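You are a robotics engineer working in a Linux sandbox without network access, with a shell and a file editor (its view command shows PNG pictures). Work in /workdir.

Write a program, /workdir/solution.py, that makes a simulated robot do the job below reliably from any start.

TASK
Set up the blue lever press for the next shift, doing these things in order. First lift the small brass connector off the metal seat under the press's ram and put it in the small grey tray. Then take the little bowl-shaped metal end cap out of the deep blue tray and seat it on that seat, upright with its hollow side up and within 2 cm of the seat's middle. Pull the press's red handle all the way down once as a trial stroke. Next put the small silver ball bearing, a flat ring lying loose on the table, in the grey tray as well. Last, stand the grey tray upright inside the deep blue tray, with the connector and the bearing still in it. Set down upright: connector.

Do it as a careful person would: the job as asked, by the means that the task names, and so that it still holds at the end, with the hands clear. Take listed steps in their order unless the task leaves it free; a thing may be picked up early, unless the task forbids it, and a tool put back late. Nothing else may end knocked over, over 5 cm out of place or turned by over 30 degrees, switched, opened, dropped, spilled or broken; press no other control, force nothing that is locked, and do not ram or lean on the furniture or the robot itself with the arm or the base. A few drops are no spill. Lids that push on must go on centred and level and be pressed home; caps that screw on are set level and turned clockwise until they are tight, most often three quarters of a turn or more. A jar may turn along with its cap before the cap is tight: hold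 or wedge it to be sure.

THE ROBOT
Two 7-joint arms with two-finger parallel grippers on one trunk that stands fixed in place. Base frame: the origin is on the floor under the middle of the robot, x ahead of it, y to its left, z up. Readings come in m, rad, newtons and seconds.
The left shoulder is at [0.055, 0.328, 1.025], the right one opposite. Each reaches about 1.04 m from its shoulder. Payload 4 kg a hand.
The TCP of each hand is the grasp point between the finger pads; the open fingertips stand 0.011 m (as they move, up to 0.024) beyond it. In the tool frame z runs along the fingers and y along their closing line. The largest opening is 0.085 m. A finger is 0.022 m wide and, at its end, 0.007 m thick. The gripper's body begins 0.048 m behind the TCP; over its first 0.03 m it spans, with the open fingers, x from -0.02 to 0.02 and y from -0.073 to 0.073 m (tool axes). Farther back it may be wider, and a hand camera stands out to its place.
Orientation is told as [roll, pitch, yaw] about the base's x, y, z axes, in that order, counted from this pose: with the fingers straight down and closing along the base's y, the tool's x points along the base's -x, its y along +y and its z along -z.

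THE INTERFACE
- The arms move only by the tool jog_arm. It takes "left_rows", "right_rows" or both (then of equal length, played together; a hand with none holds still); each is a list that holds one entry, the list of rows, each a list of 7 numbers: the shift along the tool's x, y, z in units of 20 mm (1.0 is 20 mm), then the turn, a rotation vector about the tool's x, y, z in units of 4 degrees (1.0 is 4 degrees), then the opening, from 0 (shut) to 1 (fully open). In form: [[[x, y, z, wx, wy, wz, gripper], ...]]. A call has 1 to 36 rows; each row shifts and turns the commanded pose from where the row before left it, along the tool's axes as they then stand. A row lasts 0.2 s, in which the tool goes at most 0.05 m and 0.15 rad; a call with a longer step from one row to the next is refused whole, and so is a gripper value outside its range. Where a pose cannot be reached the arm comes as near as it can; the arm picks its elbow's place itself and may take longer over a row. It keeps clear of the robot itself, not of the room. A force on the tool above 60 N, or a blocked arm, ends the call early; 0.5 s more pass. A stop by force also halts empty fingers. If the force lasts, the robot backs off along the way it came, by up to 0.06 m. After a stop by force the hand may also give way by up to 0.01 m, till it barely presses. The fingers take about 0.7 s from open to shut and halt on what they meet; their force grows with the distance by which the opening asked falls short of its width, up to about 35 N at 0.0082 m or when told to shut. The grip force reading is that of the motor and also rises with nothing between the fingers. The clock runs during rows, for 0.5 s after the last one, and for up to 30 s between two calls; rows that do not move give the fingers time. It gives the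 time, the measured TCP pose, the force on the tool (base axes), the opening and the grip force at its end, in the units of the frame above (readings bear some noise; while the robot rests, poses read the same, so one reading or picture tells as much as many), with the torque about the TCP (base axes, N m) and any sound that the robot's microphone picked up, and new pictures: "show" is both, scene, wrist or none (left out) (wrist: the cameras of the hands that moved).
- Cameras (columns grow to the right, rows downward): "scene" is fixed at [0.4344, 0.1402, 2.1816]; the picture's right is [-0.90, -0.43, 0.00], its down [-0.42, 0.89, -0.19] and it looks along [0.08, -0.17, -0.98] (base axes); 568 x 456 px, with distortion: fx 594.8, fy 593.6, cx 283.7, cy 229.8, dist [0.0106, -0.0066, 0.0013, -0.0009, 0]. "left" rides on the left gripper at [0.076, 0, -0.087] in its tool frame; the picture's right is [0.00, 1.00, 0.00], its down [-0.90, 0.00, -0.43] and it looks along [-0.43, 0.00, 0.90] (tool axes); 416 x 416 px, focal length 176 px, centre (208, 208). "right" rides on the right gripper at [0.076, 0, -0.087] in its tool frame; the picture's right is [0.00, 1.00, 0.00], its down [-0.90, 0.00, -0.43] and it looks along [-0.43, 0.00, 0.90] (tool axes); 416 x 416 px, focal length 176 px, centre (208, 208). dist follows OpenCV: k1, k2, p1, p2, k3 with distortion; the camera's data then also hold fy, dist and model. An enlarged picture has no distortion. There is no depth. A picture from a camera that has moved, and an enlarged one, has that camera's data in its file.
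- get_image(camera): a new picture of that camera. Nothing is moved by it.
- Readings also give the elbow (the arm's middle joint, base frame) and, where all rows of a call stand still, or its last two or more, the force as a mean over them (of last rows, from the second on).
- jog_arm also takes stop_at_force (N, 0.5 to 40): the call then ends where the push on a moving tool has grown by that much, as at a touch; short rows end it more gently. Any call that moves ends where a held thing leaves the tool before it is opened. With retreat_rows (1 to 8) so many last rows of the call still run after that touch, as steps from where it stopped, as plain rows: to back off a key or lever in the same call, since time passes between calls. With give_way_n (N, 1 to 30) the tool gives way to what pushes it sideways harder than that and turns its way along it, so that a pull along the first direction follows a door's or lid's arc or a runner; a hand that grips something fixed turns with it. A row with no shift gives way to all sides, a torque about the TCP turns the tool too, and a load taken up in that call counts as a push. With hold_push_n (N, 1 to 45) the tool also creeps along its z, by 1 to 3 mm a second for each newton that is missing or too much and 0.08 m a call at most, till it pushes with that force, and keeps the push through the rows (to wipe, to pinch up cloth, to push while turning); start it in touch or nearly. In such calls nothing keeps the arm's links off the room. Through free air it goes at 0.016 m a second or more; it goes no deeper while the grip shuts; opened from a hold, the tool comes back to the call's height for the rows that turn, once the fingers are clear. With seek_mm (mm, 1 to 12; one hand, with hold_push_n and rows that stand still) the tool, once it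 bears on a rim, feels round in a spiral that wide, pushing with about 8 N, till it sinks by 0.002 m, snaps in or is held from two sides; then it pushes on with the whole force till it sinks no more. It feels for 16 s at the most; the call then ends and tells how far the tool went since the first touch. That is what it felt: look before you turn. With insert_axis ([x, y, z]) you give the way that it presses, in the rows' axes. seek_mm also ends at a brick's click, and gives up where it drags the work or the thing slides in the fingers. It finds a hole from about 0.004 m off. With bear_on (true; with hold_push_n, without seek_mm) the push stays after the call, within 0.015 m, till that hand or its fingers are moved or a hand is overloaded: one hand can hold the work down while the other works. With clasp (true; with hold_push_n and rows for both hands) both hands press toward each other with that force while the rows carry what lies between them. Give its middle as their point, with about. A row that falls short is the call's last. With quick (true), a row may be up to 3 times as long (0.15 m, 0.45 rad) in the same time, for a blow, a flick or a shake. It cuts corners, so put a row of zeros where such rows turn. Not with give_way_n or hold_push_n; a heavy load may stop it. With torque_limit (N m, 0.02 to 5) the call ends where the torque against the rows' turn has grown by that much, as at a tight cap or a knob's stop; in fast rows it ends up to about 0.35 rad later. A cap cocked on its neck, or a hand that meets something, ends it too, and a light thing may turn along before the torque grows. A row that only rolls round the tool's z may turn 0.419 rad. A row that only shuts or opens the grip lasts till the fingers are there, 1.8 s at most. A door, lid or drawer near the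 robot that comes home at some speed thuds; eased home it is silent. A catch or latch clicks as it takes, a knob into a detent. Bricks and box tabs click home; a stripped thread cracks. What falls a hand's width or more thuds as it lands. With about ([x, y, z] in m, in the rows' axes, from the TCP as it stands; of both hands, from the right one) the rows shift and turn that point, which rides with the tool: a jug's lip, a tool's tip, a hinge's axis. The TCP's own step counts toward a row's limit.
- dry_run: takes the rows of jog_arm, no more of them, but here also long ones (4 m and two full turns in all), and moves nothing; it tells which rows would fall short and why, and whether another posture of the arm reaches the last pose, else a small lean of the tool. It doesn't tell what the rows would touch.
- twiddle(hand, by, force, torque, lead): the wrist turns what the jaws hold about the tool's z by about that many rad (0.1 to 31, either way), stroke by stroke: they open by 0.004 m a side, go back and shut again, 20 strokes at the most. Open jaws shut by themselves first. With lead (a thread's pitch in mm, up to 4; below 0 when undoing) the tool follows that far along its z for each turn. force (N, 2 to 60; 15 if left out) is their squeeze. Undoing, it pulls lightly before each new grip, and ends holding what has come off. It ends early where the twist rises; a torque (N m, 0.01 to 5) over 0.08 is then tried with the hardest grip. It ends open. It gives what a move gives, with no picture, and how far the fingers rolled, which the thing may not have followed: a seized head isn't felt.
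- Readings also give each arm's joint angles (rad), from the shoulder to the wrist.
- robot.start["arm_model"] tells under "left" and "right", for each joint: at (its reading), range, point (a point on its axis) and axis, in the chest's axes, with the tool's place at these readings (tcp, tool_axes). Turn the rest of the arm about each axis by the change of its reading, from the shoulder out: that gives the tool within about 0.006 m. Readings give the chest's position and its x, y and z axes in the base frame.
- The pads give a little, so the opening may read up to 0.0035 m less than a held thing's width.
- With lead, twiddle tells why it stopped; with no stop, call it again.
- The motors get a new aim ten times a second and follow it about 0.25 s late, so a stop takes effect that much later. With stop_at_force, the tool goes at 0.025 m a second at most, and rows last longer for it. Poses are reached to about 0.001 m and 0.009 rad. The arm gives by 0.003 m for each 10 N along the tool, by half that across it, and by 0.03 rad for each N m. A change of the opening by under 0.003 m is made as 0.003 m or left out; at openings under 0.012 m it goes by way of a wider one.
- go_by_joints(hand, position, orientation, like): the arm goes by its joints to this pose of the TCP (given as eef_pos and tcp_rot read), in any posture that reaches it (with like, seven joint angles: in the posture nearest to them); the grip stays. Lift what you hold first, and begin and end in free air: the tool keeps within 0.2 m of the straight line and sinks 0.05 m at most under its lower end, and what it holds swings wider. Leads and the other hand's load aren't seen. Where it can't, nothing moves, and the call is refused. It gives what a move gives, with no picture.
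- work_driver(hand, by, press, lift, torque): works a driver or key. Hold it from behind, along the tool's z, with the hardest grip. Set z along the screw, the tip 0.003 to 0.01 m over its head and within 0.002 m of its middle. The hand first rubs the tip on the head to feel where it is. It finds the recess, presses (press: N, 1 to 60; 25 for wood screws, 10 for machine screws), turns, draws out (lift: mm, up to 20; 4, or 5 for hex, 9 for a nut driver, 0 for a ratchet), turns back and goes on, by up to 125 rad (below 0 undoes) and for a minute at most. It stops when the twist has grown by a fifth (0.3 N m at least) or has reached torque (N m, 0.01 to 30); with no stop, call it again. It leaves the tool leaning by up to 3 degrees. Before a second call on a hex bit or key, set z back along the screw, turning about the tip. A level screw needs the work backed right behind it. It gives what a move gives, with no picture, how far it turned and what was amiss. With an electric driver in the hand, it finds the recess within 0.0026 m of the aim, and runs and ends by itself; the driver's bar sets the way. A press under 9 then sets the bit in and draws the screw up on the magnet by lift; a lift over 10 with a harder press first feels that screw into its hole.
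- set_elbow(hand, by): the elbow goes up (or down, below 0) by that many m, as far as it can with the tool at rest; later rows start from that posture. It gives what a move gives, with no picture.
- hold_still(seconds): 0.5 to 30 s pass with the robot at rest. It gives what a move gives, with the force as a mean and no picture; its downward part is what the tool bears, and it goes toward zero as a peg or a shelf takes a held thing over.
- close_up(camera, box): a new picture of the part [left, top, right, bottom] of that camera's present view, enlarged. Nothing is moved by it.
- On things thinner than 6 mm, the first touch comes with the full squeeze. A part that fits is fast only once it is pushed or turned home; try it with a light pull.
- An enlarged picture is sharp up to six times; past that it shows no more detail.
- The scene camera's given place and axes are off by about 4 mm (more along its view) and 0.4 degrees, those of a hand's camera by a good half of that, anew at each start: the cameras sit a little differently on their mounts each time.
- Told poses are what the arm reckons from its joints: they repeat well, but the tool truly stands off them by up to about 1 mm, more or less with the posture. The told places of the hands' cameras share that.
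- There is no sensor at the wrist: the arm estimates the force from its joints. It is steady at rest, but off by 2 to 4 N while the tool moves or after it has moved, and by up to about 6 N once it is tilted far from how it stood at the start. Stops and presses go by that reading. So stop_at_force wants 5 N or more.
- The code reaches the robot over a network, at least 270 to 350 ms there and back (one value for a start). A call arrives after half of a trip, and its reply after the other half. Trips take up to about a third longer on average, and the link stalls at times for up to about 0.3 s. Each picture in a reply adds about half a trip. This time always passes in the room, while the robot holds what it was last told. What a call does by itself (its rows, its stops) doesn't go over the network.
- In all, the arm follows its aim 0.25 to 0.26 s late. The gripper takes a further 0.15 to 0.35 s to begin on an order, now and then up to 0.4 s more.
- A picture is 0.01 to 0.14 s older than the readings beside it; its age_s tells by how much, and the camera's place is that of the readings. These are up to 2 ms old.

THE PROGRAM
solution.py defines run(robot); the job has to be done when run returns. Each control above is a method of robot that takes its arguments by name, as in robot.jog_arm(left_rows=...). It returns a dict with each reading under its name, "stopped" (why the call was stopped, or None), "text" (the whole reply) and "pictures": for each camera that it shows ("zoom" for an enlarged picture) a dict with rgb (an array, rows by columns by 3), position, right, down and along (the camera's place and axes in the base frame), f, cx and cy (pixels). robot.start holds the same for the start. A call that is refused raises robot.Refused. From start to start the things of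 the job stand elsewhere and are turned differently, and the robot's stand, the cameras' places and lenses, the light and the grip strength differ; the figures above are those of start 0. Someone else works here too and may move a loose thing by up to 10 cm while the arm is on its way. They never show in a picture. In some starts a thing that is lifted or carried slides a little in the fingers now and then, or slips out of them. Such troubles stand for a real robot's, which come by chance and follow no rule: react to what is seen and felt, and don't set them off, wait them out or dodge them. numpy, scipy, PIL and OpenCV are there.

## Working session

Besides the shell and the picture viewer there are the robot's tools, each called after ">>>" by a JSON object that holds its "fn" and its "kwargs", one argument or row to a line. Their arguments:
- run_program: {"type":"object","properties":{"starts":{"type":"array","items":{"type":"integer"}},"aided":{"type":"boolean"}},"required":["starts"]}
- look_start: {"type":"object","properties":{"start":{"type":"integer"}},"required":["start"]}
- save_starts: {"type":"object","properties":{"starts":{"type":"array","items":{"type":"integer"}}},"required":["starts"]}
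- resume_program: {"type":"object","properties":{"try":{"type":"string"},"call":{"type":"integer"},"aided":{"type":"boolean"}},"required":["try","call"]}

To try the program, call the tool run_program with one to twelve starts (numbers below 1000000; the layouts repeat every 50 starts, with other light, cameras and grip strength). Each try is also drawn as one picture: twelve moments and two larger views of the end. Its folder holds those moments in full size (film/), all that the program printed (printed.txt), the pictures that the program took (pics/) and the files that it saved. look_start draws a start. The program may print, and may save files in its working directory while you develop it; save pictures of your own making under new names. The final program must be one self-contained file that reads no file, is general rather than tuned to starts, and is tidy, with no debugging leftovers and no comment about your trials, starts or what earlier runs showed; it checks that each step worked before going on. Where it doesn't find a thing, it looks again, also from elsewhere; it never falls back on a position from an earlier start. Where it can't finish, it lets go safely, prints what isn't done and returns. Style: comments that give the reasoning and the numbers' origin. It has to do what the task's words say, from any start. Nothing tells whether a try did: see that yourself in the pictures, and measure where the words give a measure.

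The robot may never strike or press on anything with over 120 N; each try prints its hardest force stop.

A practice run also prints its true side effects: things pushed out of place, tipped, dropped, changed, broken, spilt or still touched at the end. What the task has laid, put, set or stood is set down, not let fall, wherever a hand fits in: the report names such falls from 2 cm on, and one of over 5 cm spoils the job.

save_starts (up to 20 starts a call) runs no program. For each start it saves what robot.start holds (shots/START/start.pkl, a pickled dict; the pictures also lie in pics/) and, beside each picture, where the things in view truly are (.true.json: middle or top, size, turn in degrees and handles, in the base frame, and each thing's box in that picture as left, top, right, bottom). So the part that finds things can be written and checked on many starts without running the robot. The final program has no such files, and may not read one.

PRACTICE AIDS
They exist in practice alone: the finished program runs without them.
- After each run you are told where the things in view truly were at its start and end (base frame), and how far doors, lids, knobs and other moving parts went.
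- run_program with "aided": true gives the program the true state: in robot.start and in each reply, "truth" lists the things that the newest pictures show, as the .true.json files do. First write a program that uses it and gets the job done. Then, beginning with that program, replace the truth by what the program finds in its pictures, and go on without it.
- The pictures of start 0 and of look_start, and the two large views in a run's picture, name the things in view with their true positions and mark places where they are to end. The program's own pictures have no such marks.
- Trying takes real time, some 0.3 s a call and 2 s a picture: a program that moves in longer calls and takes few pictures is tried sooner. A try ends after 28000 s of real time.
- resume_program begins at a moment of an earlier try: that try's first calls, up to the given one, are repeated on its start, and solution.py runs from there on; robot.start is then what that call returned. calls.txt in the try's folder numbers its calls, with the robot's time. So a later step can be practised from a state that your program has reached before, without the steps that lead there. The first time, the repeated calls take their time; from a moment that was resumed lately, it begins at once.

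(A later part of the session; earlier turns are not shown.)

View /workdir/m.png

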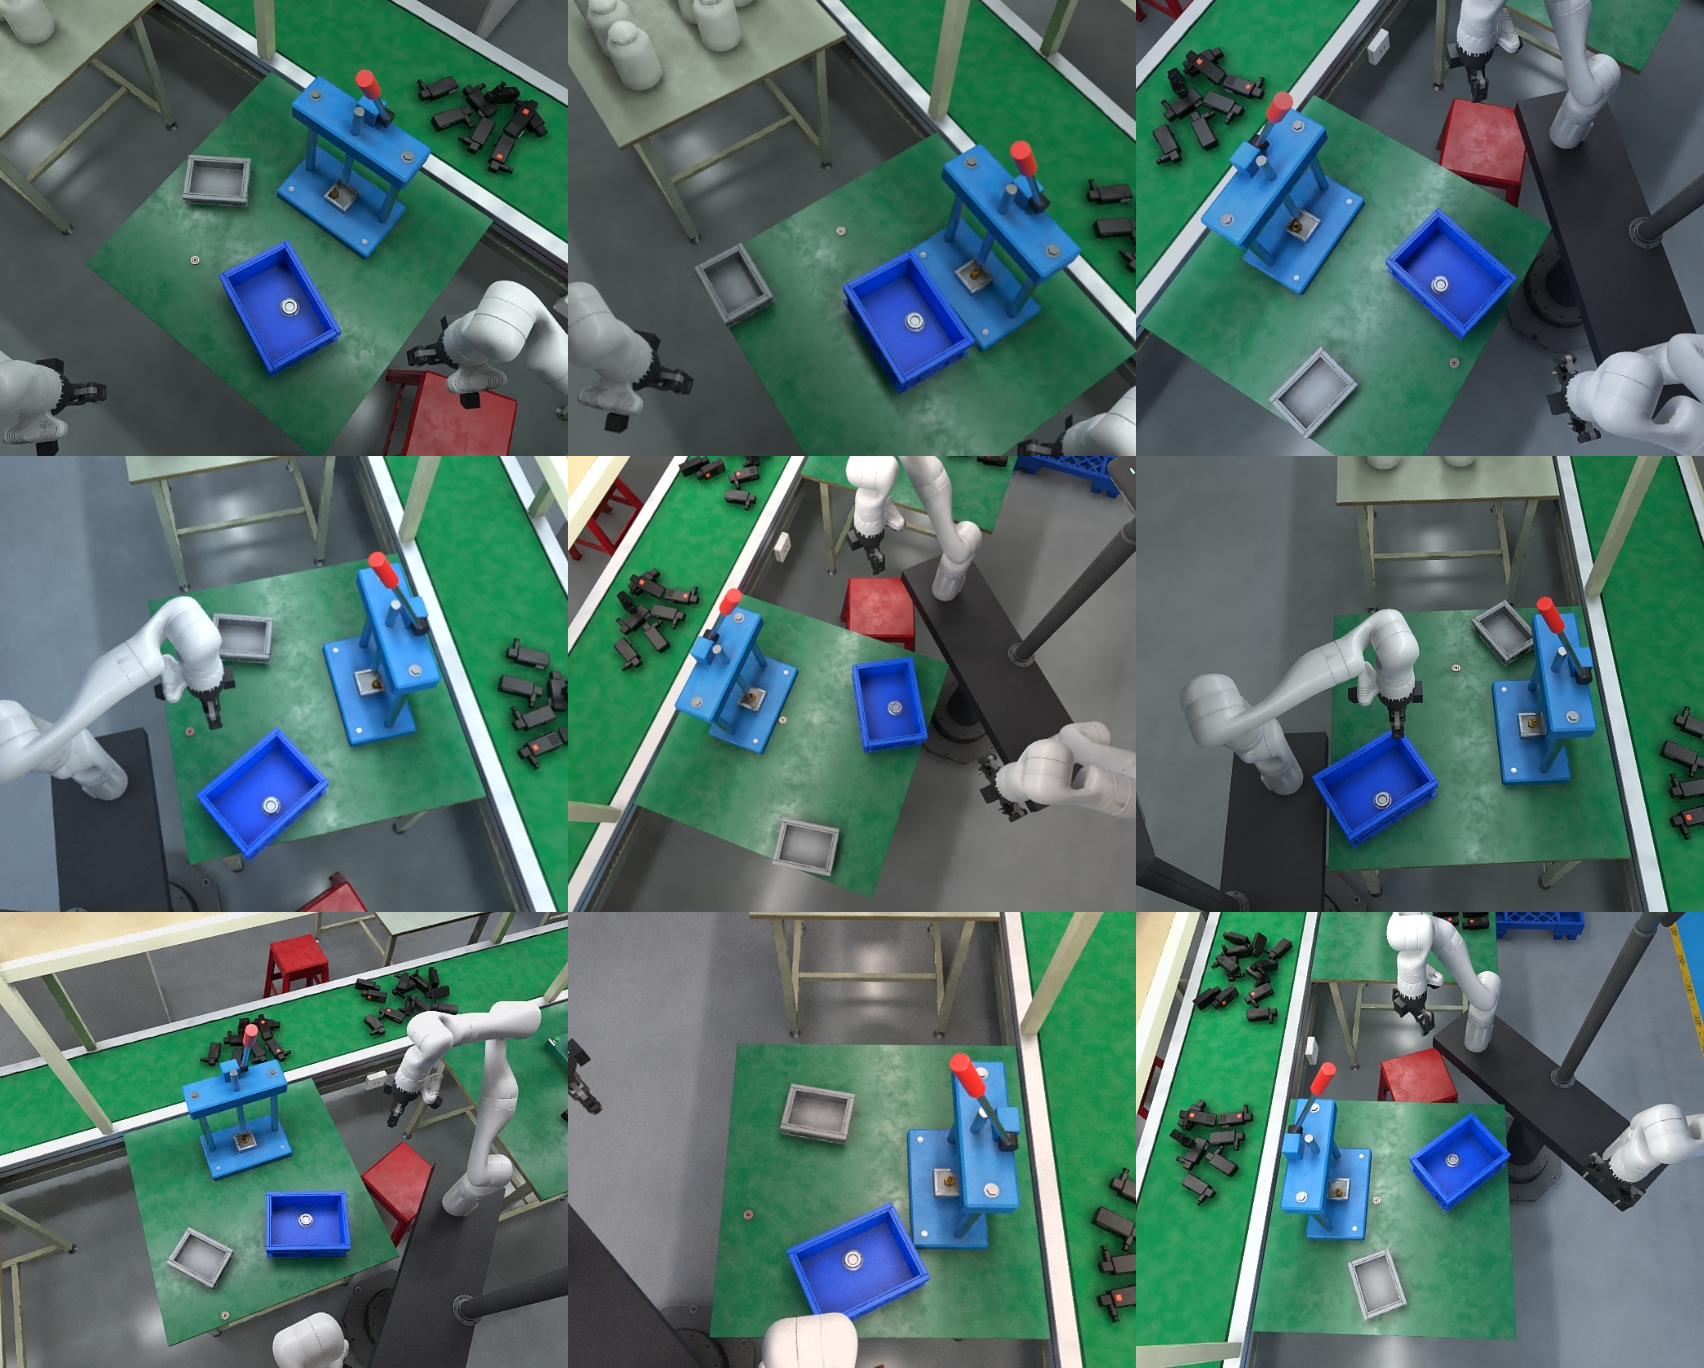

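```bash
mkdir -p /workdir/dev; cd /workdir; cat > dev/base0.py <<'E'
import numpy as np, cv2, pickle, json
from scipy.spatial.transform import Rotation as Rot
np.set_printoptions(precision=4,suppress=True,linewidth=200)
R0=np.diag([-1.,1,-1])
def rpy2R(r): return Rot.from_euler('xyz',r).as_matrix()@R0
def R2rpy(R): return Rot.from_matrix(R@R0).as_euler('xyz')
def unit(v): v=np.asarray(v,float); return v/np.linalg.norm(v)
def frame(z,x):
    z=unit(z); x=np.asarray(x,float); x=unit(x-z*(x@z)); return np.column_stack([x,np.cross(z,x),z])
def tilted(az,tilt,up=False):
    az,tilt=np.radians(az),np.radians(tilt)
    h=np.array([np.cos(az),np.sin(az),0]); z=h*np.sin(tilt)-np.array([0,0,np.cos(tilt)])
    x=-h*np.cos(tilt)-np.array([0,0,np.sin(tilt)])
    return frame(z,-x if up else x)
class B:
    def __init__(s,robot):
        s.r=robot; s.st=robot.start; s.g={'left':1.,'right':1.}; s.n=0
    def pose(s,h): return np.array(s.st[h+'_eef_pos']),rpy2R(s.st[h+'_tcp_rot'])
    def rows(s,h,p,R,g,v=0.04,w=0.12):
        p0,Ra=s.pose(h); rv=Rot.from_matrix(Ra.T@R).as_rotvec()
        n=int(max(1,np.ceil(np.linalg.norm(p-p0)/v),np.ceil(np.linalg.norm(rv)/w)))
        out=[];Rc=Ra
        for i in range(n):
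            out.append([*(Rc.T@(p-p0)/n/0.02),*(np.degrees(rv/n)/4),g]); Rc=Rc@Rot.from_rotvec(rv/n).as_matrix()
        return [[float(x) for x in r] for r in out]
    def move(s,h,p,R=None,g=None,v=0.04,w=0.12,**k):
        if R is None: R=s.pose(h)[1]
        if g is not None: s.g[h]=g
        rows=s.rows(h,np.array(p,float),R,s.g[h],v,w)
        for i in range(0,len(rows),36):
            s.st=s.r.jog_arm(**{h+'_rows':[rows[i:i+36]]},**k)
            if s.st['stopped']: print('STOP',s.st['stopped']); break
        q,Q=s.pose(h); print(h,'at',q,'err',np.round(np.linalg.norm(q-p),4),np.round(Rot.from_matrix(Q.T@R).magnitude(),3),'q',s.st[h+'_joint angles'],'F',s.st[h+'_contact_force'],'op',s.st[h+'_opening'])
    def grip(s,h,g):
        s.g[h]=g; s.st=s.r.jog_arm(**{h+'_rows':[[[0,0,0,0,0,0,g]]]}); print('grip',s.st[h+'_opening'],s.st[h+'_gripper_force'])
    def save(s,p,name):
        p=dict(p); p['st']={k:v for k,v in s.st.items() if k not in('pictures','text')}
        pickle.dump(p,open(name+'.pkl','wb')); cv2.imwrite(name+'.png',np.asarray(p['rgb'])[...,::-1]); return p
    def pic(s,c,name): return s.save(s.r.get_image(camera=c)['pictures'][c],name)
    def zoom(s,c,box,name): return s.save(s.r.close_up(camera=c,box=[int(b) for b in box])['pictures']['zoom'],name)
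E
cat dev/base0.py > solution.py; cat >> solution.py <<'E'
def run(robot):
    b=B(robot)
    r=robot.close_up(camera='scene',box=[20,60,220,280]); print({k:v for k,v in r.items() if k!='pictures'}); print({k:(v if k!='rgb' else v.shape) for k,v in r['pictures']['zoom'].items()})
    b.save(r['pictures']['zoom'],'s_press')
    b.zoom('scene',[95,155,185,245],'s_nest')
    b.zoom('scene',[265,105,405,260],'s_blue')
    b.zoom('scene',[145,285,260,385],'s_grey')
    b.move('right',[0.55,-0.1,1.05],tilted(0,55))
    print(b.st['text'])
    b.pic('right','r_press1')
    b.zoom('right',[130,130,290,290],'r_press1z')
    b.move('right',[0.55,-0.2,1.25],tilted(10,60))
    b.pic('right','r_press2')
    b.move('right',[0.45,-0.05,1.1],tilted(0,0))
    b.move('left',[0.5,0.3,1.15],tilted(-90,65))
    b.pic('left','l_grip1')
    b.zoom('left',[100,80,316,296],'l_grip1z')
E
```

```text
(no output)
```

>>> {"fn": "run_program", "kwargs": {
  "starts": [0],
  "aided": true
}}

```text
start 0: the program ran to its end; ended at 19 s after 13 calls; force stops 0; side effects: none; picture: runs/003_start0/film.png
truly, at the start (base frame, m): hose connector middle [0.888, -0.017, 0.828], turned 18.0 degrees; ball bearing tray inside top [0.617, 0.227, 0.757], turned 17.0 degrees; end cap middle [0.513, -0.244, 0.765], turned 92.0 degrees; lever press nest top [0.88, -0.02, 0.81], turned -90.0 degrees; lever press handle middle [0.857, -0.06, 1.313], turned to -0.0 degrees (shut 0.0, open 80.0); ball bearing middle [0.55, 0.1, 0.753], turned 9.0 degrees; ball bearing tray middle [0.617, 0.227, 0.772], turned 17.0 degrees; end cap tray inside top [0.485, -0.244, 0.757], turned 94.0 degrees; end cap tray middle [0.485, -0.244, 0.805], turned 94.0 degrees
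truly, at the end (base frame, m): hose connector middle [0.888, -0.017, 0.828], turned 18.0 degrees; ball bearing tray inside top [0.617, 0.227, 0.757], turned 17.0 degrees; end cap middle [0.513, -0.244, 0.765], turned 92.0 degrees; lever press nest top [0.88, -0.02, 0.81], turned -90.0 degrees; lever press handle middle [0.857, -0.06, 1.313], turned to -0.0 degrees (shut 0.0, open 80.0); ball bearing middle [0.55, 0.1, 0.753], turned 9.0 degrees; ball bearing tray middle [0.617, 0.227, 0.772], turned 17.0 degrees; end cap tray inside top [0.485, -0.244, 0.757], turned 94.0 degrees; end cap tray middle [0.485, -0.244, 0.805], turned 94.0 degrees; lever press ram middle [0.88, -0.02, 1.054], slid to -0.0 (shut 0.0, open 0.08)
truly, parts that move: lever press handle turns from 0 (shut) to 80 (open) degrees: -0 at the start, -0 to -0 on the way, -0 at the end; lever press ram slides from 0 (shut) to 80 (open) mm: -0 at the start, -0 to -0 on the way, -0 at the end
e': [0.046, 0.046, 0.016], 'yaw': 92.0, 'tilt': 0, 'foot_top_z': [0.757, 0.773]}, {'name': 'lever press nest', 'top': [0.88, -0.02, 0.81], 'size': [0.052, 0.052], 'yaw': -90.0}, {'name': 'lever press handle', 'centre': [0.857, -0.06, 1.313], 'handles': [[0.81, -0.06, 1.41]], 'moves': 'turns', 'axis': [0.0, -1.0, 0.0], 'pivot': [0.93, -0.06, 1.16], 'now': -0.0, 'shut_open': [0.0, 80.0]}, {'name': 'ball bearing', 'centre': [0.55, 0.1, 0.753], 'size': [0.021, 0.021, 0.007], 'yaw': 9.0, 'tilt': 0, 'foot_top_z': [0.75, 0.757]}, {'name': 'ball bearing tray', 'centre': [0.617, 0.227, 0.772], 'size': [0.17, 0.13, 0.045], 'yaw': 17.0, 'tilt': 0, 'foot_top_z': [0.75, 0.795]}, {'name': 'end cap tray inside', 'top': [0.485, -0.244, 0.757], 'size': [0.22, 0.15], 'yaw': 94.0}, {'name': 'end cap tray', 'centre': [0.485, -0.244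, 0.805], 'size': [0.26, 0.19, 0.11], 'yaw': 94.0, 'tilt': 0, 'foot_top_z': [0.75, 0.86]}]}
{'position': array([0.4344, 0.1402, 2.1816]), 'right': array([-0.9037, -0.4281,  0.    ]), 'down': array([-0.4203,  0.8873, -0.19  ]), 'along': array([ 0.0813, -0.1717, -0.9818]), 'f': 1222.6, 'cx': 596.2, 'cy': 349.6, 'age_s': 0.024, 'rgb': (453, 568, 3)}
right at [ 0.55   -0.0998  1.05  ] err 0.0002 0.003 q [-1.511, -1.168, -1.155, 2.042, -1.578, 0.918, -2.443] F [0.4, 3.1, 2.4] op 0.0851
t: 5.3
left_eef_pos: [0.3742, 0.3358, 1.1296]
left_tcp_rot: [0.0, -0.002, -0.003]
left_contact_force: [0.2, -1.2, -0.3]
left_ft_torque: [0.11, 0.09, -0.01]
left_opening: 0.0851
left_gripper_force: 0.0
left_joint angles: [-1.861, -0.255, -1.457, 1.566, -0.253, 1.602, -2.738]
left_elbow: [0.0821, 0.219, 1.43]
right_eef_pos: [0.55, -0.0998, 1.05]
right_tcp_rot: [-0.005, -0.96, 0.005]
right_contact_force: [0.4, 3.1, 2.4]
right_ft_torque: [-0.37, 0.47, -0.32]
right_opening: 0.0851
right_gripper_force: 0.0
right_joint angles: [-1.511, -1.168, -1.155, 2.042, -1.578, 0.918, -2.443]
right_elbow: [0.0282, 0.058, 1.1849]
right joints allow a turn about the tool's z of: [0.524, -5.411]
chest position: [0.0001, 0.0001, 1.025]
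chest axes: [[1.0, 0.0, 0.0], [0.0, 1.0, 0.0], [0.0, 0.0, 1.0]]
right at [ 0.5501 -0.1995  1.25  ] err 0.0005 0.003 q [-1.555, -0.712, -0.864, 1.831, -1.365, 1.124, -2.159] F [0.0, 2.5, 0.7] op 0.0851
right at [ 0.4501 -0.0507  1.0993] err 0.001 0.0 q [-1.918, -0.888, -1.353, 1.152, -0.981, 1.991, -3.005] F [-0.4, 0.4, -1.2] op 0.0851
left at [0.4998 0.2994 1.1492] err 0.001 0.005 q [-1.138, 0.935, -1.398, 1.374, -0.22, 1.405, -1.628] F [0.5, -2.4, 0.0] op 0.0851
```

```bash
cd /workdir; ls -R runs/003_start0; cat runs/003_start0/calls.txt; cat > dev/mont.py <<'E'
import sys
from PIL import Image
n=int(sys.argv[1]); ims=[Image.open(f).convert('RGB') for f in sys.argv[2:]]
w=max(i.width for i in ims);h=max(i.height for i in ims)
W=Image.new('RGB',(w*n,h*((len(ims)+n-1)//n)))
for k,i in enumerate(ims): W.paste(i,(w*(k%n),h*(k//n)))
W.save('/workdir/m.png')
E
cd runs/003_start0; python3 ../../dev/mont.py 3 $(find . -name 's_*.png' -o -name 'r_*.png' -o -name 'l_*.png' | sort)
```

```text
runs/003_start0:
calls.txt
film
film.png
l_grip1.pkl
l_grip1.png
l_grip1z.pkl
l_grip1z.png
pics
printed.txt
r_press1.pkl
r_press1.png
r_press1z.pkl
r_press1z.png
r_press2.pkl
r_press2.png
s_blue.pkl
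s_blue.png
s_grey.pkl
s_grey.png
s_nest.pkl
s_nest.png
s_press.pkl
s_press.png
solution.py

runs/003_start0/film:
00_0s.png
01_0s.png
02_5s.png
03_5s.png
04_5s.png
05_5s.png
06_13s.png
07_13s.png
08_13s.png
09_13s.png
10_19s.png
11_19s.png

runs/003_start0/pics:
000_left.json
000_left.png
000_right.json
000_right.png
000_scene.json
000_scene.png
001_zoom.json
001_zoom.png
002_zoom.json
002_zoom.png
003_zoom.json
003_zoom.png
004_zoom.json
004_zoom.png
007_right.json
007_right.png
008_zoom.json
008_zoom.png
010_right.json
010_right.png
014_left.json
014_left.png
015_zoom.json
015_zoom.png
1 0.2 s close_up
2 0.8 s close_up
3 1.3 s close_up
4 1.9 s close_up
5 5.3 s jog_arm
6 5.7 s get_image
7 6.2 s close_up
8 9.2 s jog_arm
9 9.6 s get_image
10 13.2 s jog_arm
11 17.3 s jog_arm
12 17.6 s get_image
13 18.2 s close_up
```

View /workdir/m.png

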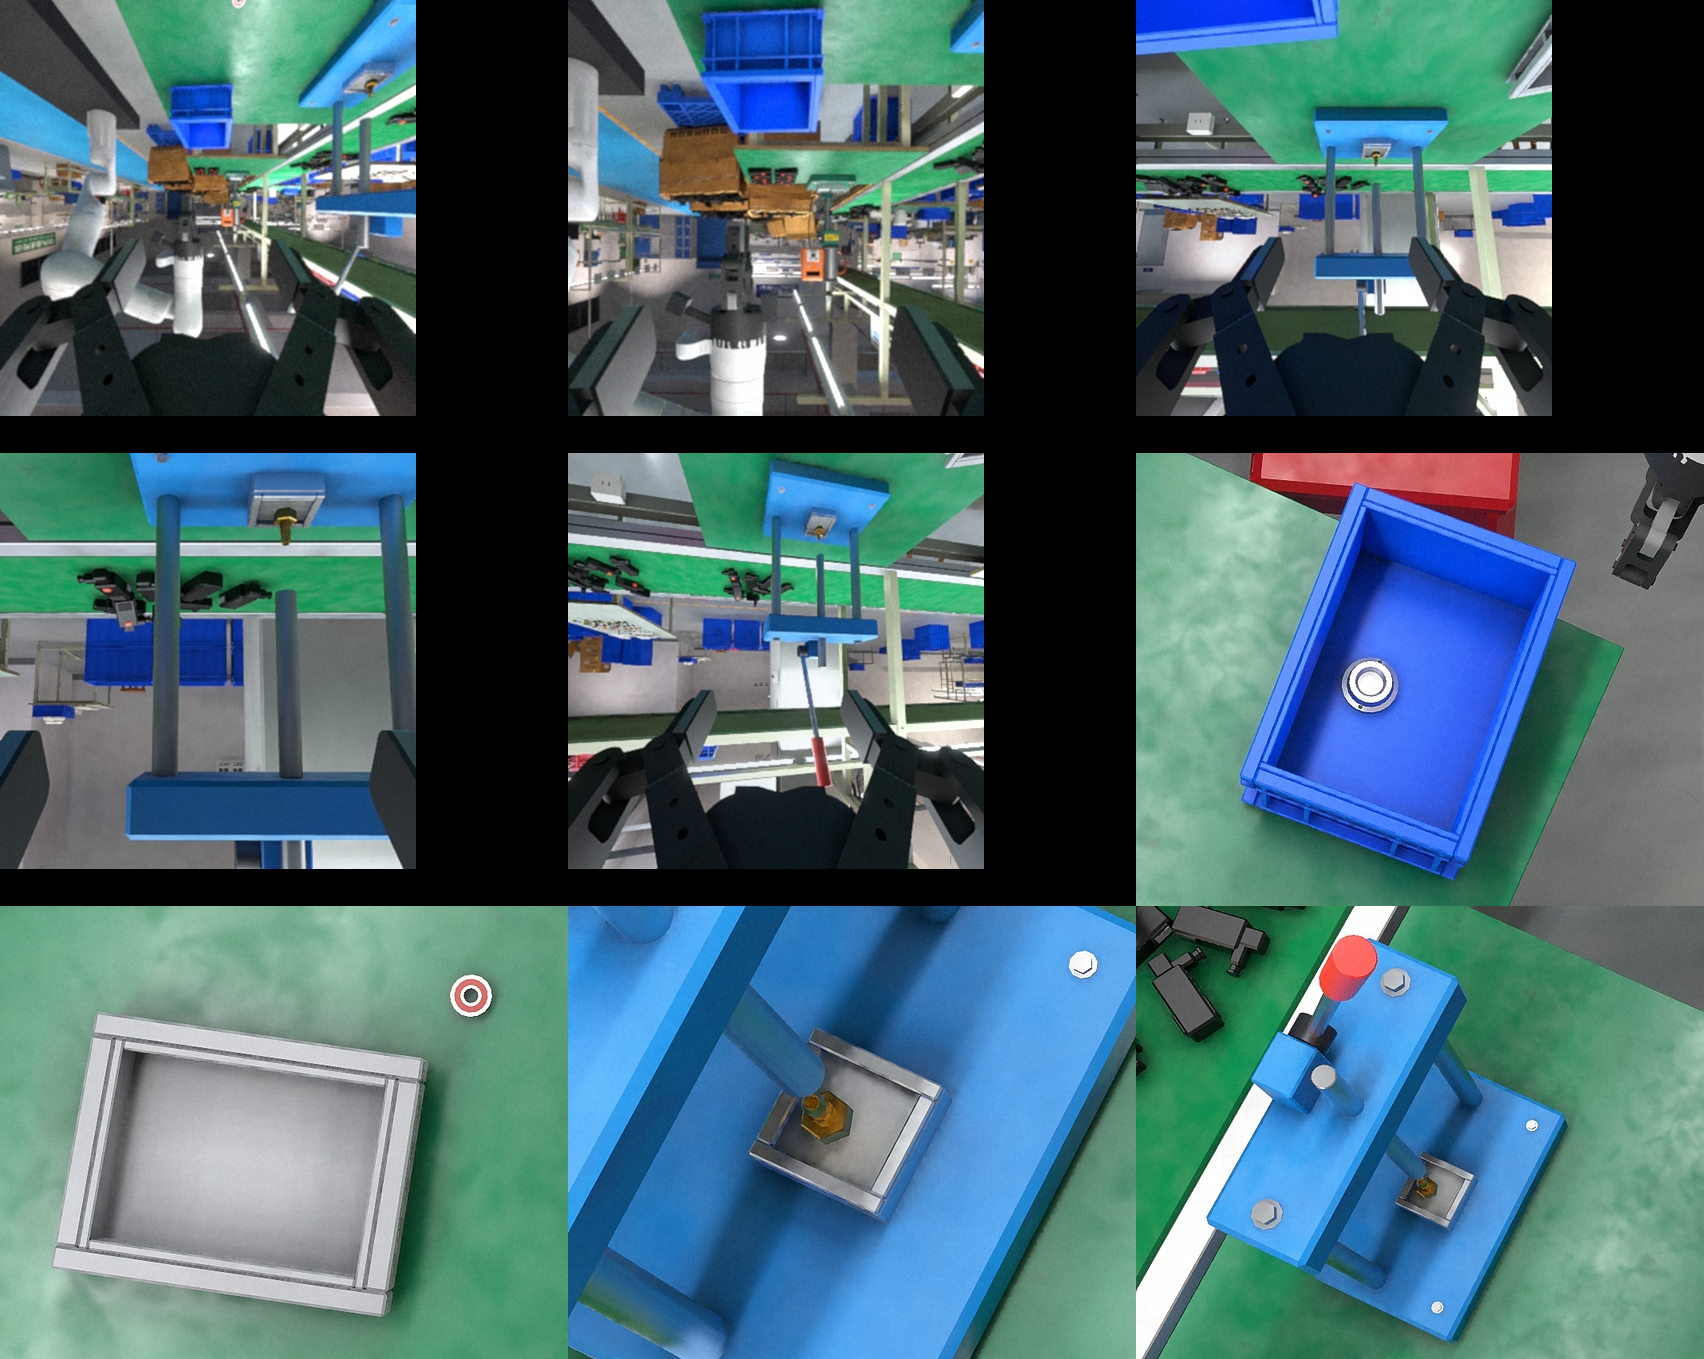

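```bash
cd /workdir; cat dev/base0.py > solution.py; cat >> solution.py <<'E'
def proj(p,X):
    d=np.asarray(X)-p['position']; z=d@p['along']; return np.array([p['cx']+p['f']*(d@p['right'])/z,p['cy']+p['f']*(d@p['down'])/z]),z
def zat(b,c,p,X,size,name):
    uv,z=proj(p,X); h=max(35,p['f']*size/z/2); uv=np.clip(uv,h,416-h)
    return b.zoom(c,[uv[0]-h,uv[1]-h,uv[0]+h,uv[1]+h],name)
def run(robot):
    b=B(robot)
    b.move('right',[0.513,-0.244,0.93],tilted(0,0))
    p=b.pic('right','a1'); zat(b,'right',p,[0.513,-0.244,0.765],0.07,'a2')
    b.move('right',[0.513,-0.244,1.0])
    b.move('right',[0.70,-0.05,0.95],tilted(0,50))
    b.move('right',[0.78,-0.02,0.88],tilted(0,55))
    p=b.pic('right','b1'); zat(b,'right',p,[0.88,-0.02,0.82],0.1,'b2')
    b.move('right',[0.76,-0.02,0.88],tilted(0,65))
    p=b.pic('right','b3'); zat(b,'right',p,[0.88,-0.02,0.82],0.1,'b4')
    b.move('right',[0.62,-0.05,1.05],tilted(0,40))
    b.move('right',[0.55,-0.0,1.0],tilted(0,0))
    b.move('left',[0.62,0.25,0.87],tilted(0,0))
    p=b.pic('left','c1'); zat(b,'left',p,[0.55,0.1,0.753],0.05,'c2')
    b.move('left',[0.55,0.3,1.1],tilted(0,0))
    b.move('left',[0.52,0.24,1.14],tilted(-90,65))
    p=b.pic('left','d1'); zat(b,'left',p,[0.52,0,1.1],0.3,'d2')
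    b.move('right',[0.52,-0.0,1.0],tilted(70,0))
    b.move('right',[0.52,-0.0,1.0],tilted(90,0))
    p=b.pic('left','d3'); zat(b,'left',p,[0.52,0,1.1],0.3,'d4')
    b.grip('right',0.6)
    zat(b,'left',p,[0.52,0,1.1],0.3,'d5')
    b.grip('right',0.25)
    zat(b,'left',p,[0.52,0,1.1],0.3,'d6')
    b.grip('right',0.0)
    zat(b,'left',p,[0.52,0,1.1],0.3,'d7')
E
```

```text
(no output)
```

>>> {"fn": "run_program", "kwargs": {
  "starts": [0]
}}

```text
start 0: the program ran to its end; ended at 41 s after 30 calls; force stops 0; side effects: none; picture: runs/004_start0/film.png
truly, at the start (base frame, m): hose connector middle [0.888, -0.017, 0.828], turned 18.0 degrees; ball bearing tray inside top [0.617, 0.227, 0.757], turned 17.0 degrees; end cap middle [0.513, -0.244, 0.765], turned 92.0 degrees; lever press nest top [0.88, -0.02, 0.81], turned -90.0 degrees; lever press handle middle [0.857, -0.06, 1.313], turned to -0.0 degrees (shut 0.0, open 80.0); ball bearing middle [0.55, 0.1, 0.753], turned 9.0 degrees; ball bearing tray middle [0.617, 0.227, 0.772], turned 17.0 degrees; end cap tray inside top [0.485, -0.244, 0.757], turned 94.0 degrees; end cap tray middle [0.485, -0.244, 0.805], turned 94.0 degrees
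truly, at the end (base frame, m): hose connector middle [0.888, -0.017, 0.828], turned 18.0 degrees; ball bearing tray inside top [0.617, 0.227, 0.757], turned 17.0 degrees; end cap middle [0.513, -0.244, 0.765], turned 92.0 degrees; lever press nest top [0.88, -0.02, 0.81], turned -90.0 degrees; lever press handle middle [0.857, -0.06, 1.313], turned to -0.0 degrees (shut 0.0, open 80.0); ball bearing middle [0.55, 0.1, 0.753], turned 9.0 degrees; ball bearing tray middle [0.617, 0.227, 0.772], turned 17.0 degrees; end cap tray inside top [0.485, -0.244, 0.757], turned 94.0 degrees; end cap tray middle [0.485, -0.244, 0.805], turned 94.0 degrees; lever press ram middle [0.88, -0.02, 1.054], slid to -0.0 (shut 0.0, open 0.08)
truly, parts that move: lever press handle turns from 0 (shut) to 80 (open) degrees: -0 at the start, -0 to -0 on the way, -0 at the end; lever press ram slides from 0 (shut) to 80 (open) mm: -0 at the start, -0 to -0 on the way, -0 at the end
right at [ 0.5133 -0.2437  0.9296] err 0.0006 0.002 q [-2.276, -0.813, -1.826, 1.611, -0.801, 1.36, -2.585] F [-0.3, 1.2, 1.9] op 0.0851
right at [ 0.5128 -0.2437  1.001 ] err 0.0011 0.004 q [-2.264, -0.733, -1.765, 1.478, -0.719, 1.508, -2.655] F [-0.2, 0.7, -1.5] op 0.0851
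right at [ 0.6999 -0.0502  0.9485] err 0.0015 0.005 q [-1.916, -1.019, -1.868, 1.621, -1.415, 0.469, -2.621] F [-0.1, 3.9, 1.9] op 0.0851
right at [ 0.7804 -0.0204  0.8806] err 0.0008 0.006 q [-2.054, -1.236, -1.962, 1.395, -1.578, 0.346, -2.642] F [1.1, 3.8, 1.8] op 0.0851
right at [ 0.7597 -0.0204  0.8795] err 0.0007 0.007 q [-1.899, -1.466, -1.724, 1.564, -2.239, 0.405, -2.278] F [0.4, 4.1, 1.0] op 0.0851
right at [ 0.6201 -0.0489  1.0515] err 0.0019 0.002 q [-1.759, -0.927, -1.513, 1.534, -1.08, 0.956, -2.904] F [-0.1, 2.5, 2.1] op 0.0851
right at [ 0.5588 -0.0068  1.0055] err 0.0124 0.087 q [-2.124, -1.253, -1.094, 1.012, -1.536, 2.047, -3.056] F [-0.1, 0.6, 0.0] op 0.0851
left at [0.6202 0.2494 0.8689] err 0.0013 0.004 q [-2.548, -0.979, -2.072, 1.288, -0.845, 1.342, -2.686] F [-1.8, -1.7, 0.0] op 0.0851
left at [0.5488 0.3008 1.1011] err 0.0018 0.004 q [-2.548, -0.637, -1.922, 1.11, -0.604, 1.744, -2.707] F [0.3, -1.6, -0.8] op 0.0851
left at [0.5222 0.2412 1.1369] err 0.004 0.114 q [-3.058, -0.595, -2.265, 1.468, -1.258, 2.053, -0.948] F [0.3, -2.0, -0.6] op 0.0851
right at [0.5207 0.0003 1.0003] err 0.0008 0.003 q [-2.046, -1.028, -1.587, 1.042, -1.082, 1.826, -1.913] F [0.4, 1.4, -0.5] op 0.0851
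right at [ 0.5195 -0.0003  0.9997] err 0.0007 0.007 q [-2.04, -1.005, -1.625, 1.059, -1.049, 1.794, -1.576] F [0.8, 0.3, -1.2] op 0.0851
grip 0.0512 0.1
grip 0.0211 0.1
grip 0.0 26.1
```

```bash
cd /workdir/runs/004_start0; python3 ../../dev/mont.py 4 a?.png b?.png c?.png d?.png
```

```text
(no output)
```

View /workdir/m.png

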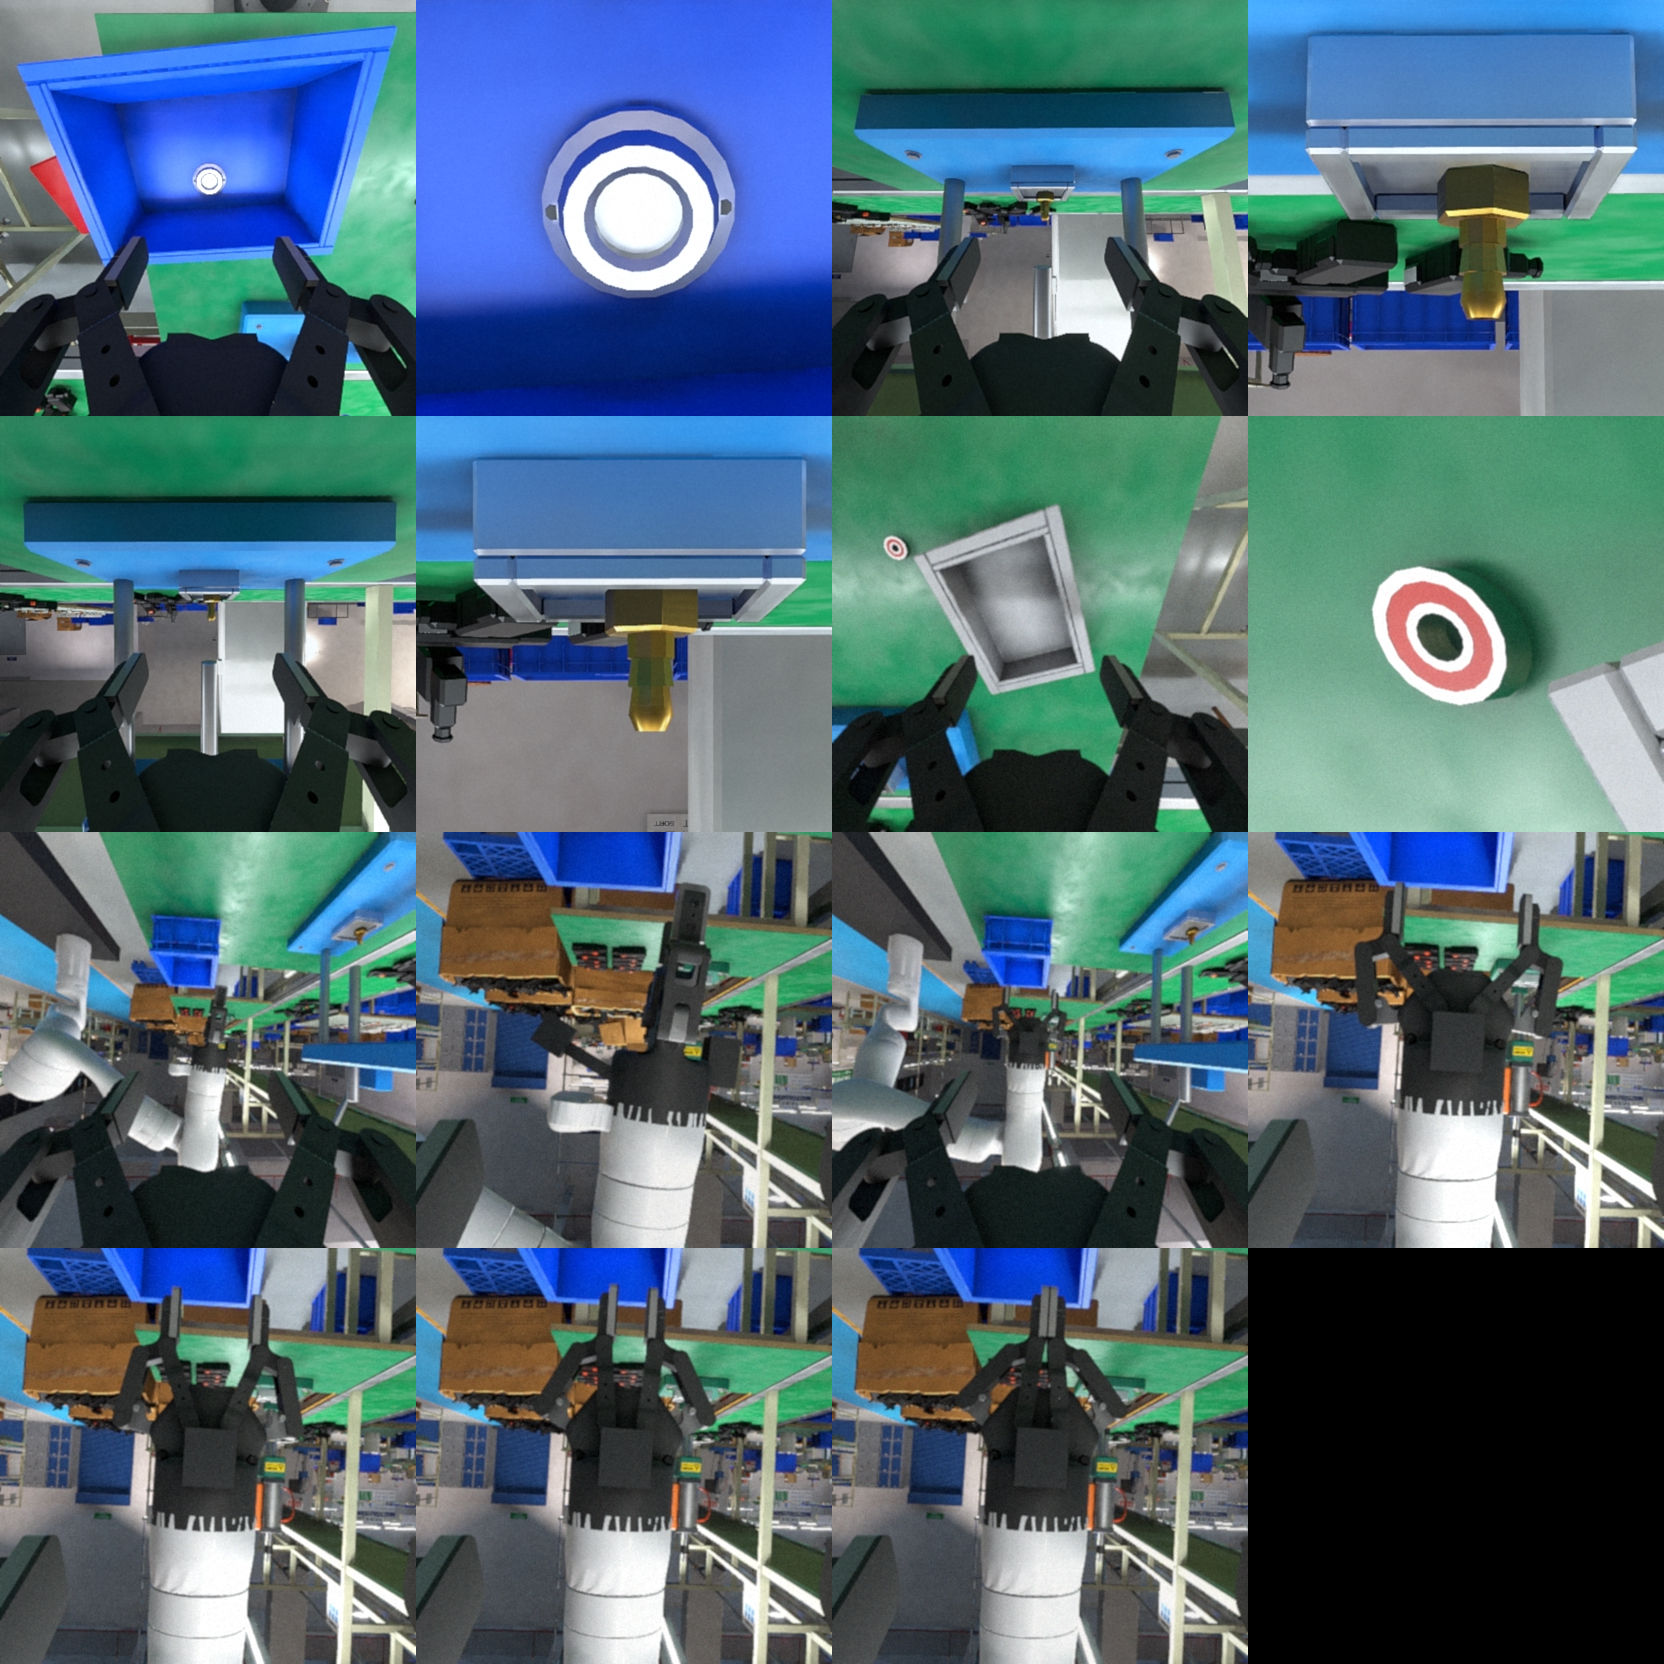

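```bash
cd /workdir; cat > dev/grid.py <<'E'
import sys; sys.path.insert(0,'/workdir/dev')
from base0 import *
def load(f): return pickle.load(open(f,'rb'))
def proj(p,X):
    d=np.asarray(X,float)-p['position']; z=d@p['along']; return np.stack([p['cx']+p['f']*(d@p['right'])/z,p['cy']+p['f']*(d@p['down'])/z],-1)
def ortho(p,o,u,v,ur,vr,res,step=0.01,lab=2):
    us=np.arange(ur[0],ur[1],res); vs=np.arange(vr[1],vr[0],-res)
    X=np.asarray(o)+us[None,:,None]*np.asarray(u)+vs[:,None,None]*np.asarray(v)
    m=(proj(p,X)-0.5).astype(np.float32)
    im=cv2.remap(np.ascontiguousarray(p['rgb']),m[...,0],m[...,1],cv2.INTER_CUBIC)
    im=(255*(im/255.)**0.6).astype(np.uint8)
    ov=im.copy()
    for k in range(int(np.ceil(ur[0]/step)),int(ur[1]/step)+1):
        x=int(round((k*step-ur[0])/res)); cv2.line(ov,(x,0),(x,im.shape[0]),(255,255,0),1)
        if k%lab==0: cv2.putText(im,'%d'%round(k*step*1000),(x+2,12),0,0.4,(255,0,0),1);cv2.putText(ov,'%d'%round(k*step*1000),(x+2,12),0,0.4,(255,0,0),1)
    for k in range(int(np.ceil(vr[0]/step)),int(vr[1]/step)+1):
        y=int(round((vr[1]-k*step)/res)); cv2.line(ov,(0,y),(im.shape[1],y),(255,255,0),1)
        if k%lab==0: cv2.putText(im,'%d'%round(k*step*1000),(2,y-2),0,0.4,(255,0,0),1);cv2.putText(ov,'%d'%round(k*step*1000),(2,y-2),0,0.4,(255,0,0),1)
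    return cv2.addWeighted(im,0.75,ov,0.25,0)
def show(ims,n,f='/workdir/m.png'):
    h=max(i.shape[0] for i in ims); w=max(i.shape[1] for i in ims)
    W=np.zeros((h*((len(ims)+n-1)//n),w*n,3),np.uint8)
    for k,i in enumerate(ims): W[h*(k//n):h*(k//n)+i.shape[0],w*(k%n):w*(k%n)+i.shape[1]]=i
    cv2.imwrite(f,W[...,::-1])
E
cd dev; python3 -c "
from grid import *
ims=[]
for n,ax in [('d2',0),('d4',1),('d5',1),('d7',1)]:
    p=load('../runs/004_start0/%s.pkl'%n); R=rpy2R(p['st']['right_tcp_rot'])
    ims.append(ortho(p,p['st']['right_eef_pos'],R[:,ax],R[:,2],(-0.11,0.11),(-0.22,0.04),0.00033))
show(ims,2)"
```

```text
(no output)
```

View /workdir/m.png

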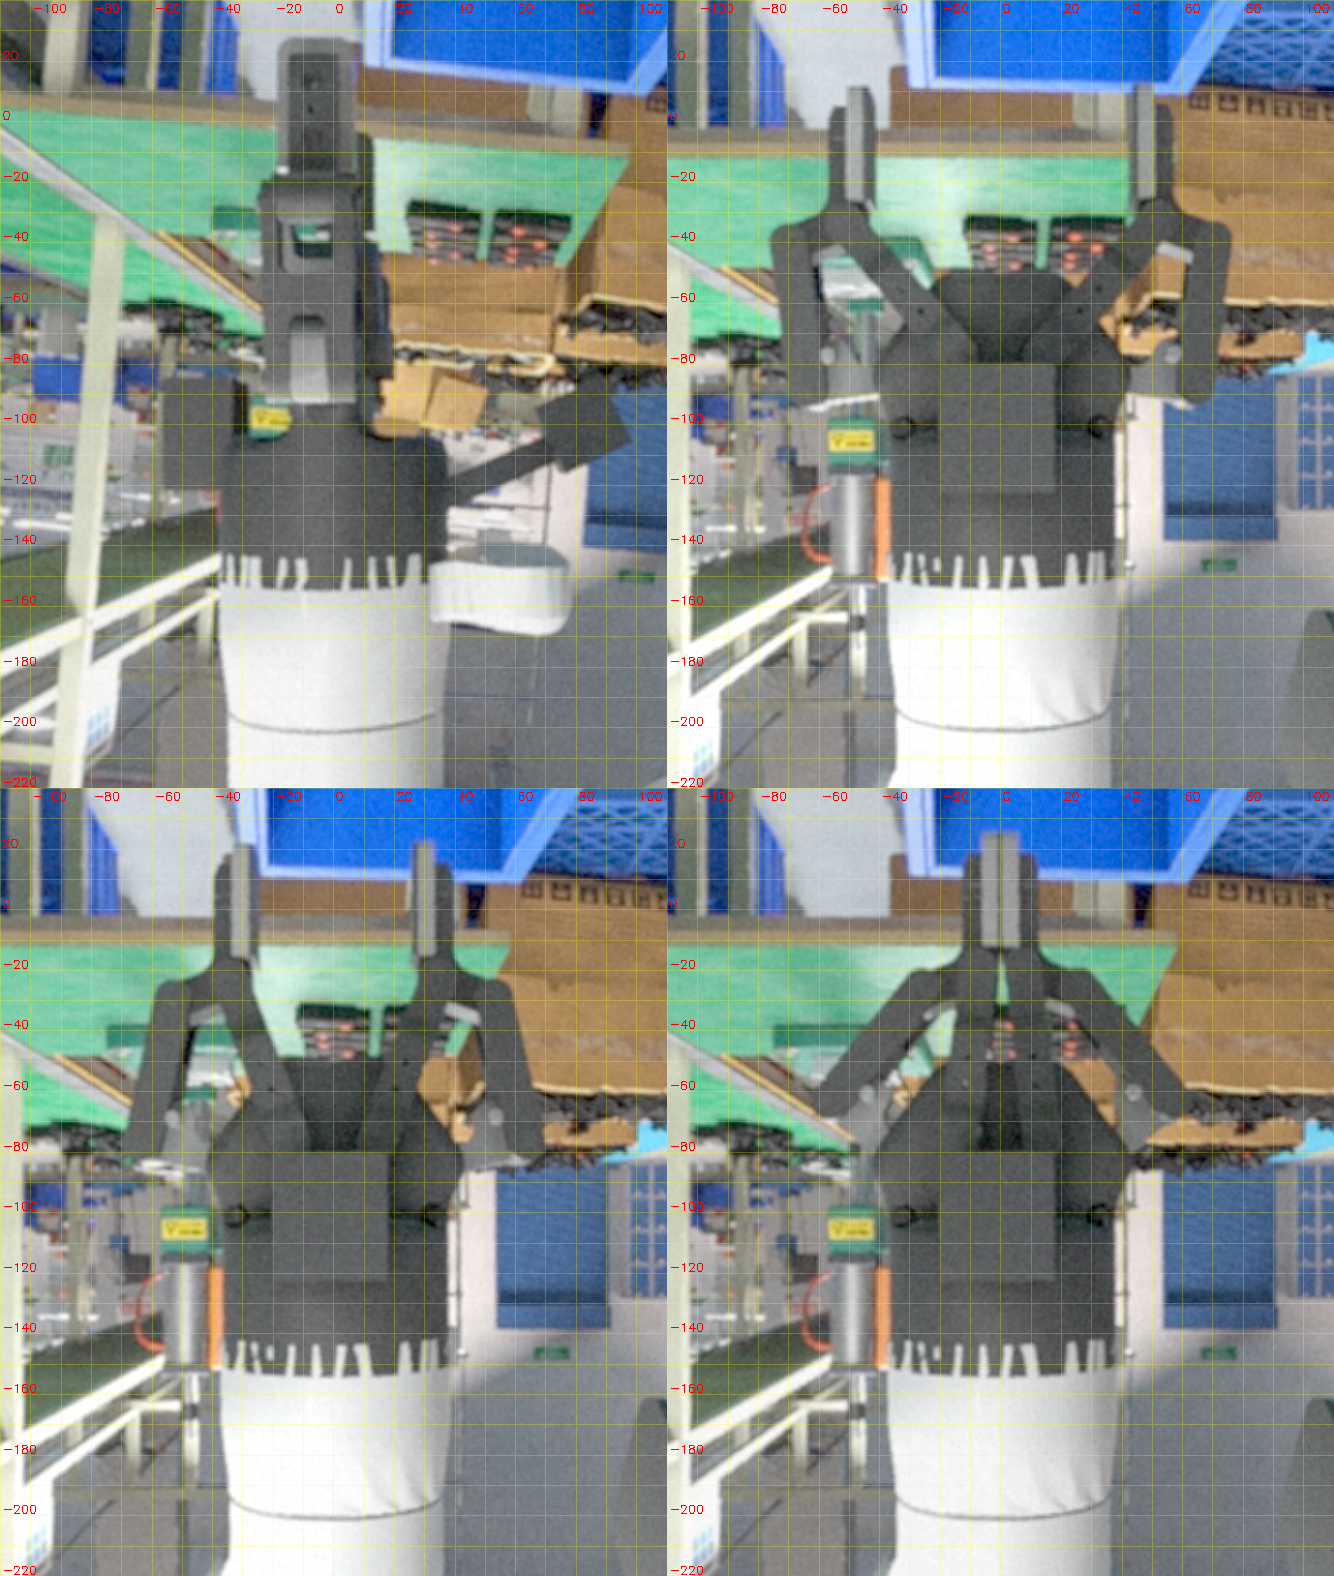

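```bash
cd /workdir/dev; python3 -c "
from grid import *
ims=[]
N=np.array([0.88,-0.02,0.81]);X,Y,Z=np.eye(3)
p=load('../runs/004_start0/b4.pkl'); ims.append(ortho(p,N-0.033*X,Y,Z,(-0.05,0.05),(-0.04,0.05),0.00016,0.005,2))
ims.append(ortho(p,N+0.008*X,Y,Z,(-0.05,0.05),(-0.04,0.05),0.00016,0.005,2))
p=load('../runs/003_start0/s_nest.pkl'); ims.append(ortho(p,N+0.005*Z,X,Y,(-0.05,0.05),(-0.045,0.045),0.00016,0.005,2))
p=load('../runs/004_start0/a2.pkl'); 
ims.append(ortho(p,[0.513,-0.244,0.759],X,Y,(-0.05,0.05),(-0.045,0.045),0.00016,0.005,2))
ims.append(ortho(p,[0.513,-0.244,0.773],X,Y,(-0.05,0.05),(-0.045,0.045),0.00016,0.005,2))
p=load('../runs/004_start0/c2.pkl'); 
ims.append(ortho(p,[0.55,0.1,0.757],X,Y,(-0.025,0.025),(-0.0225,0.0225),0.00008,0.005,1))
show(ims,3)"
```

```text
(no output)
```

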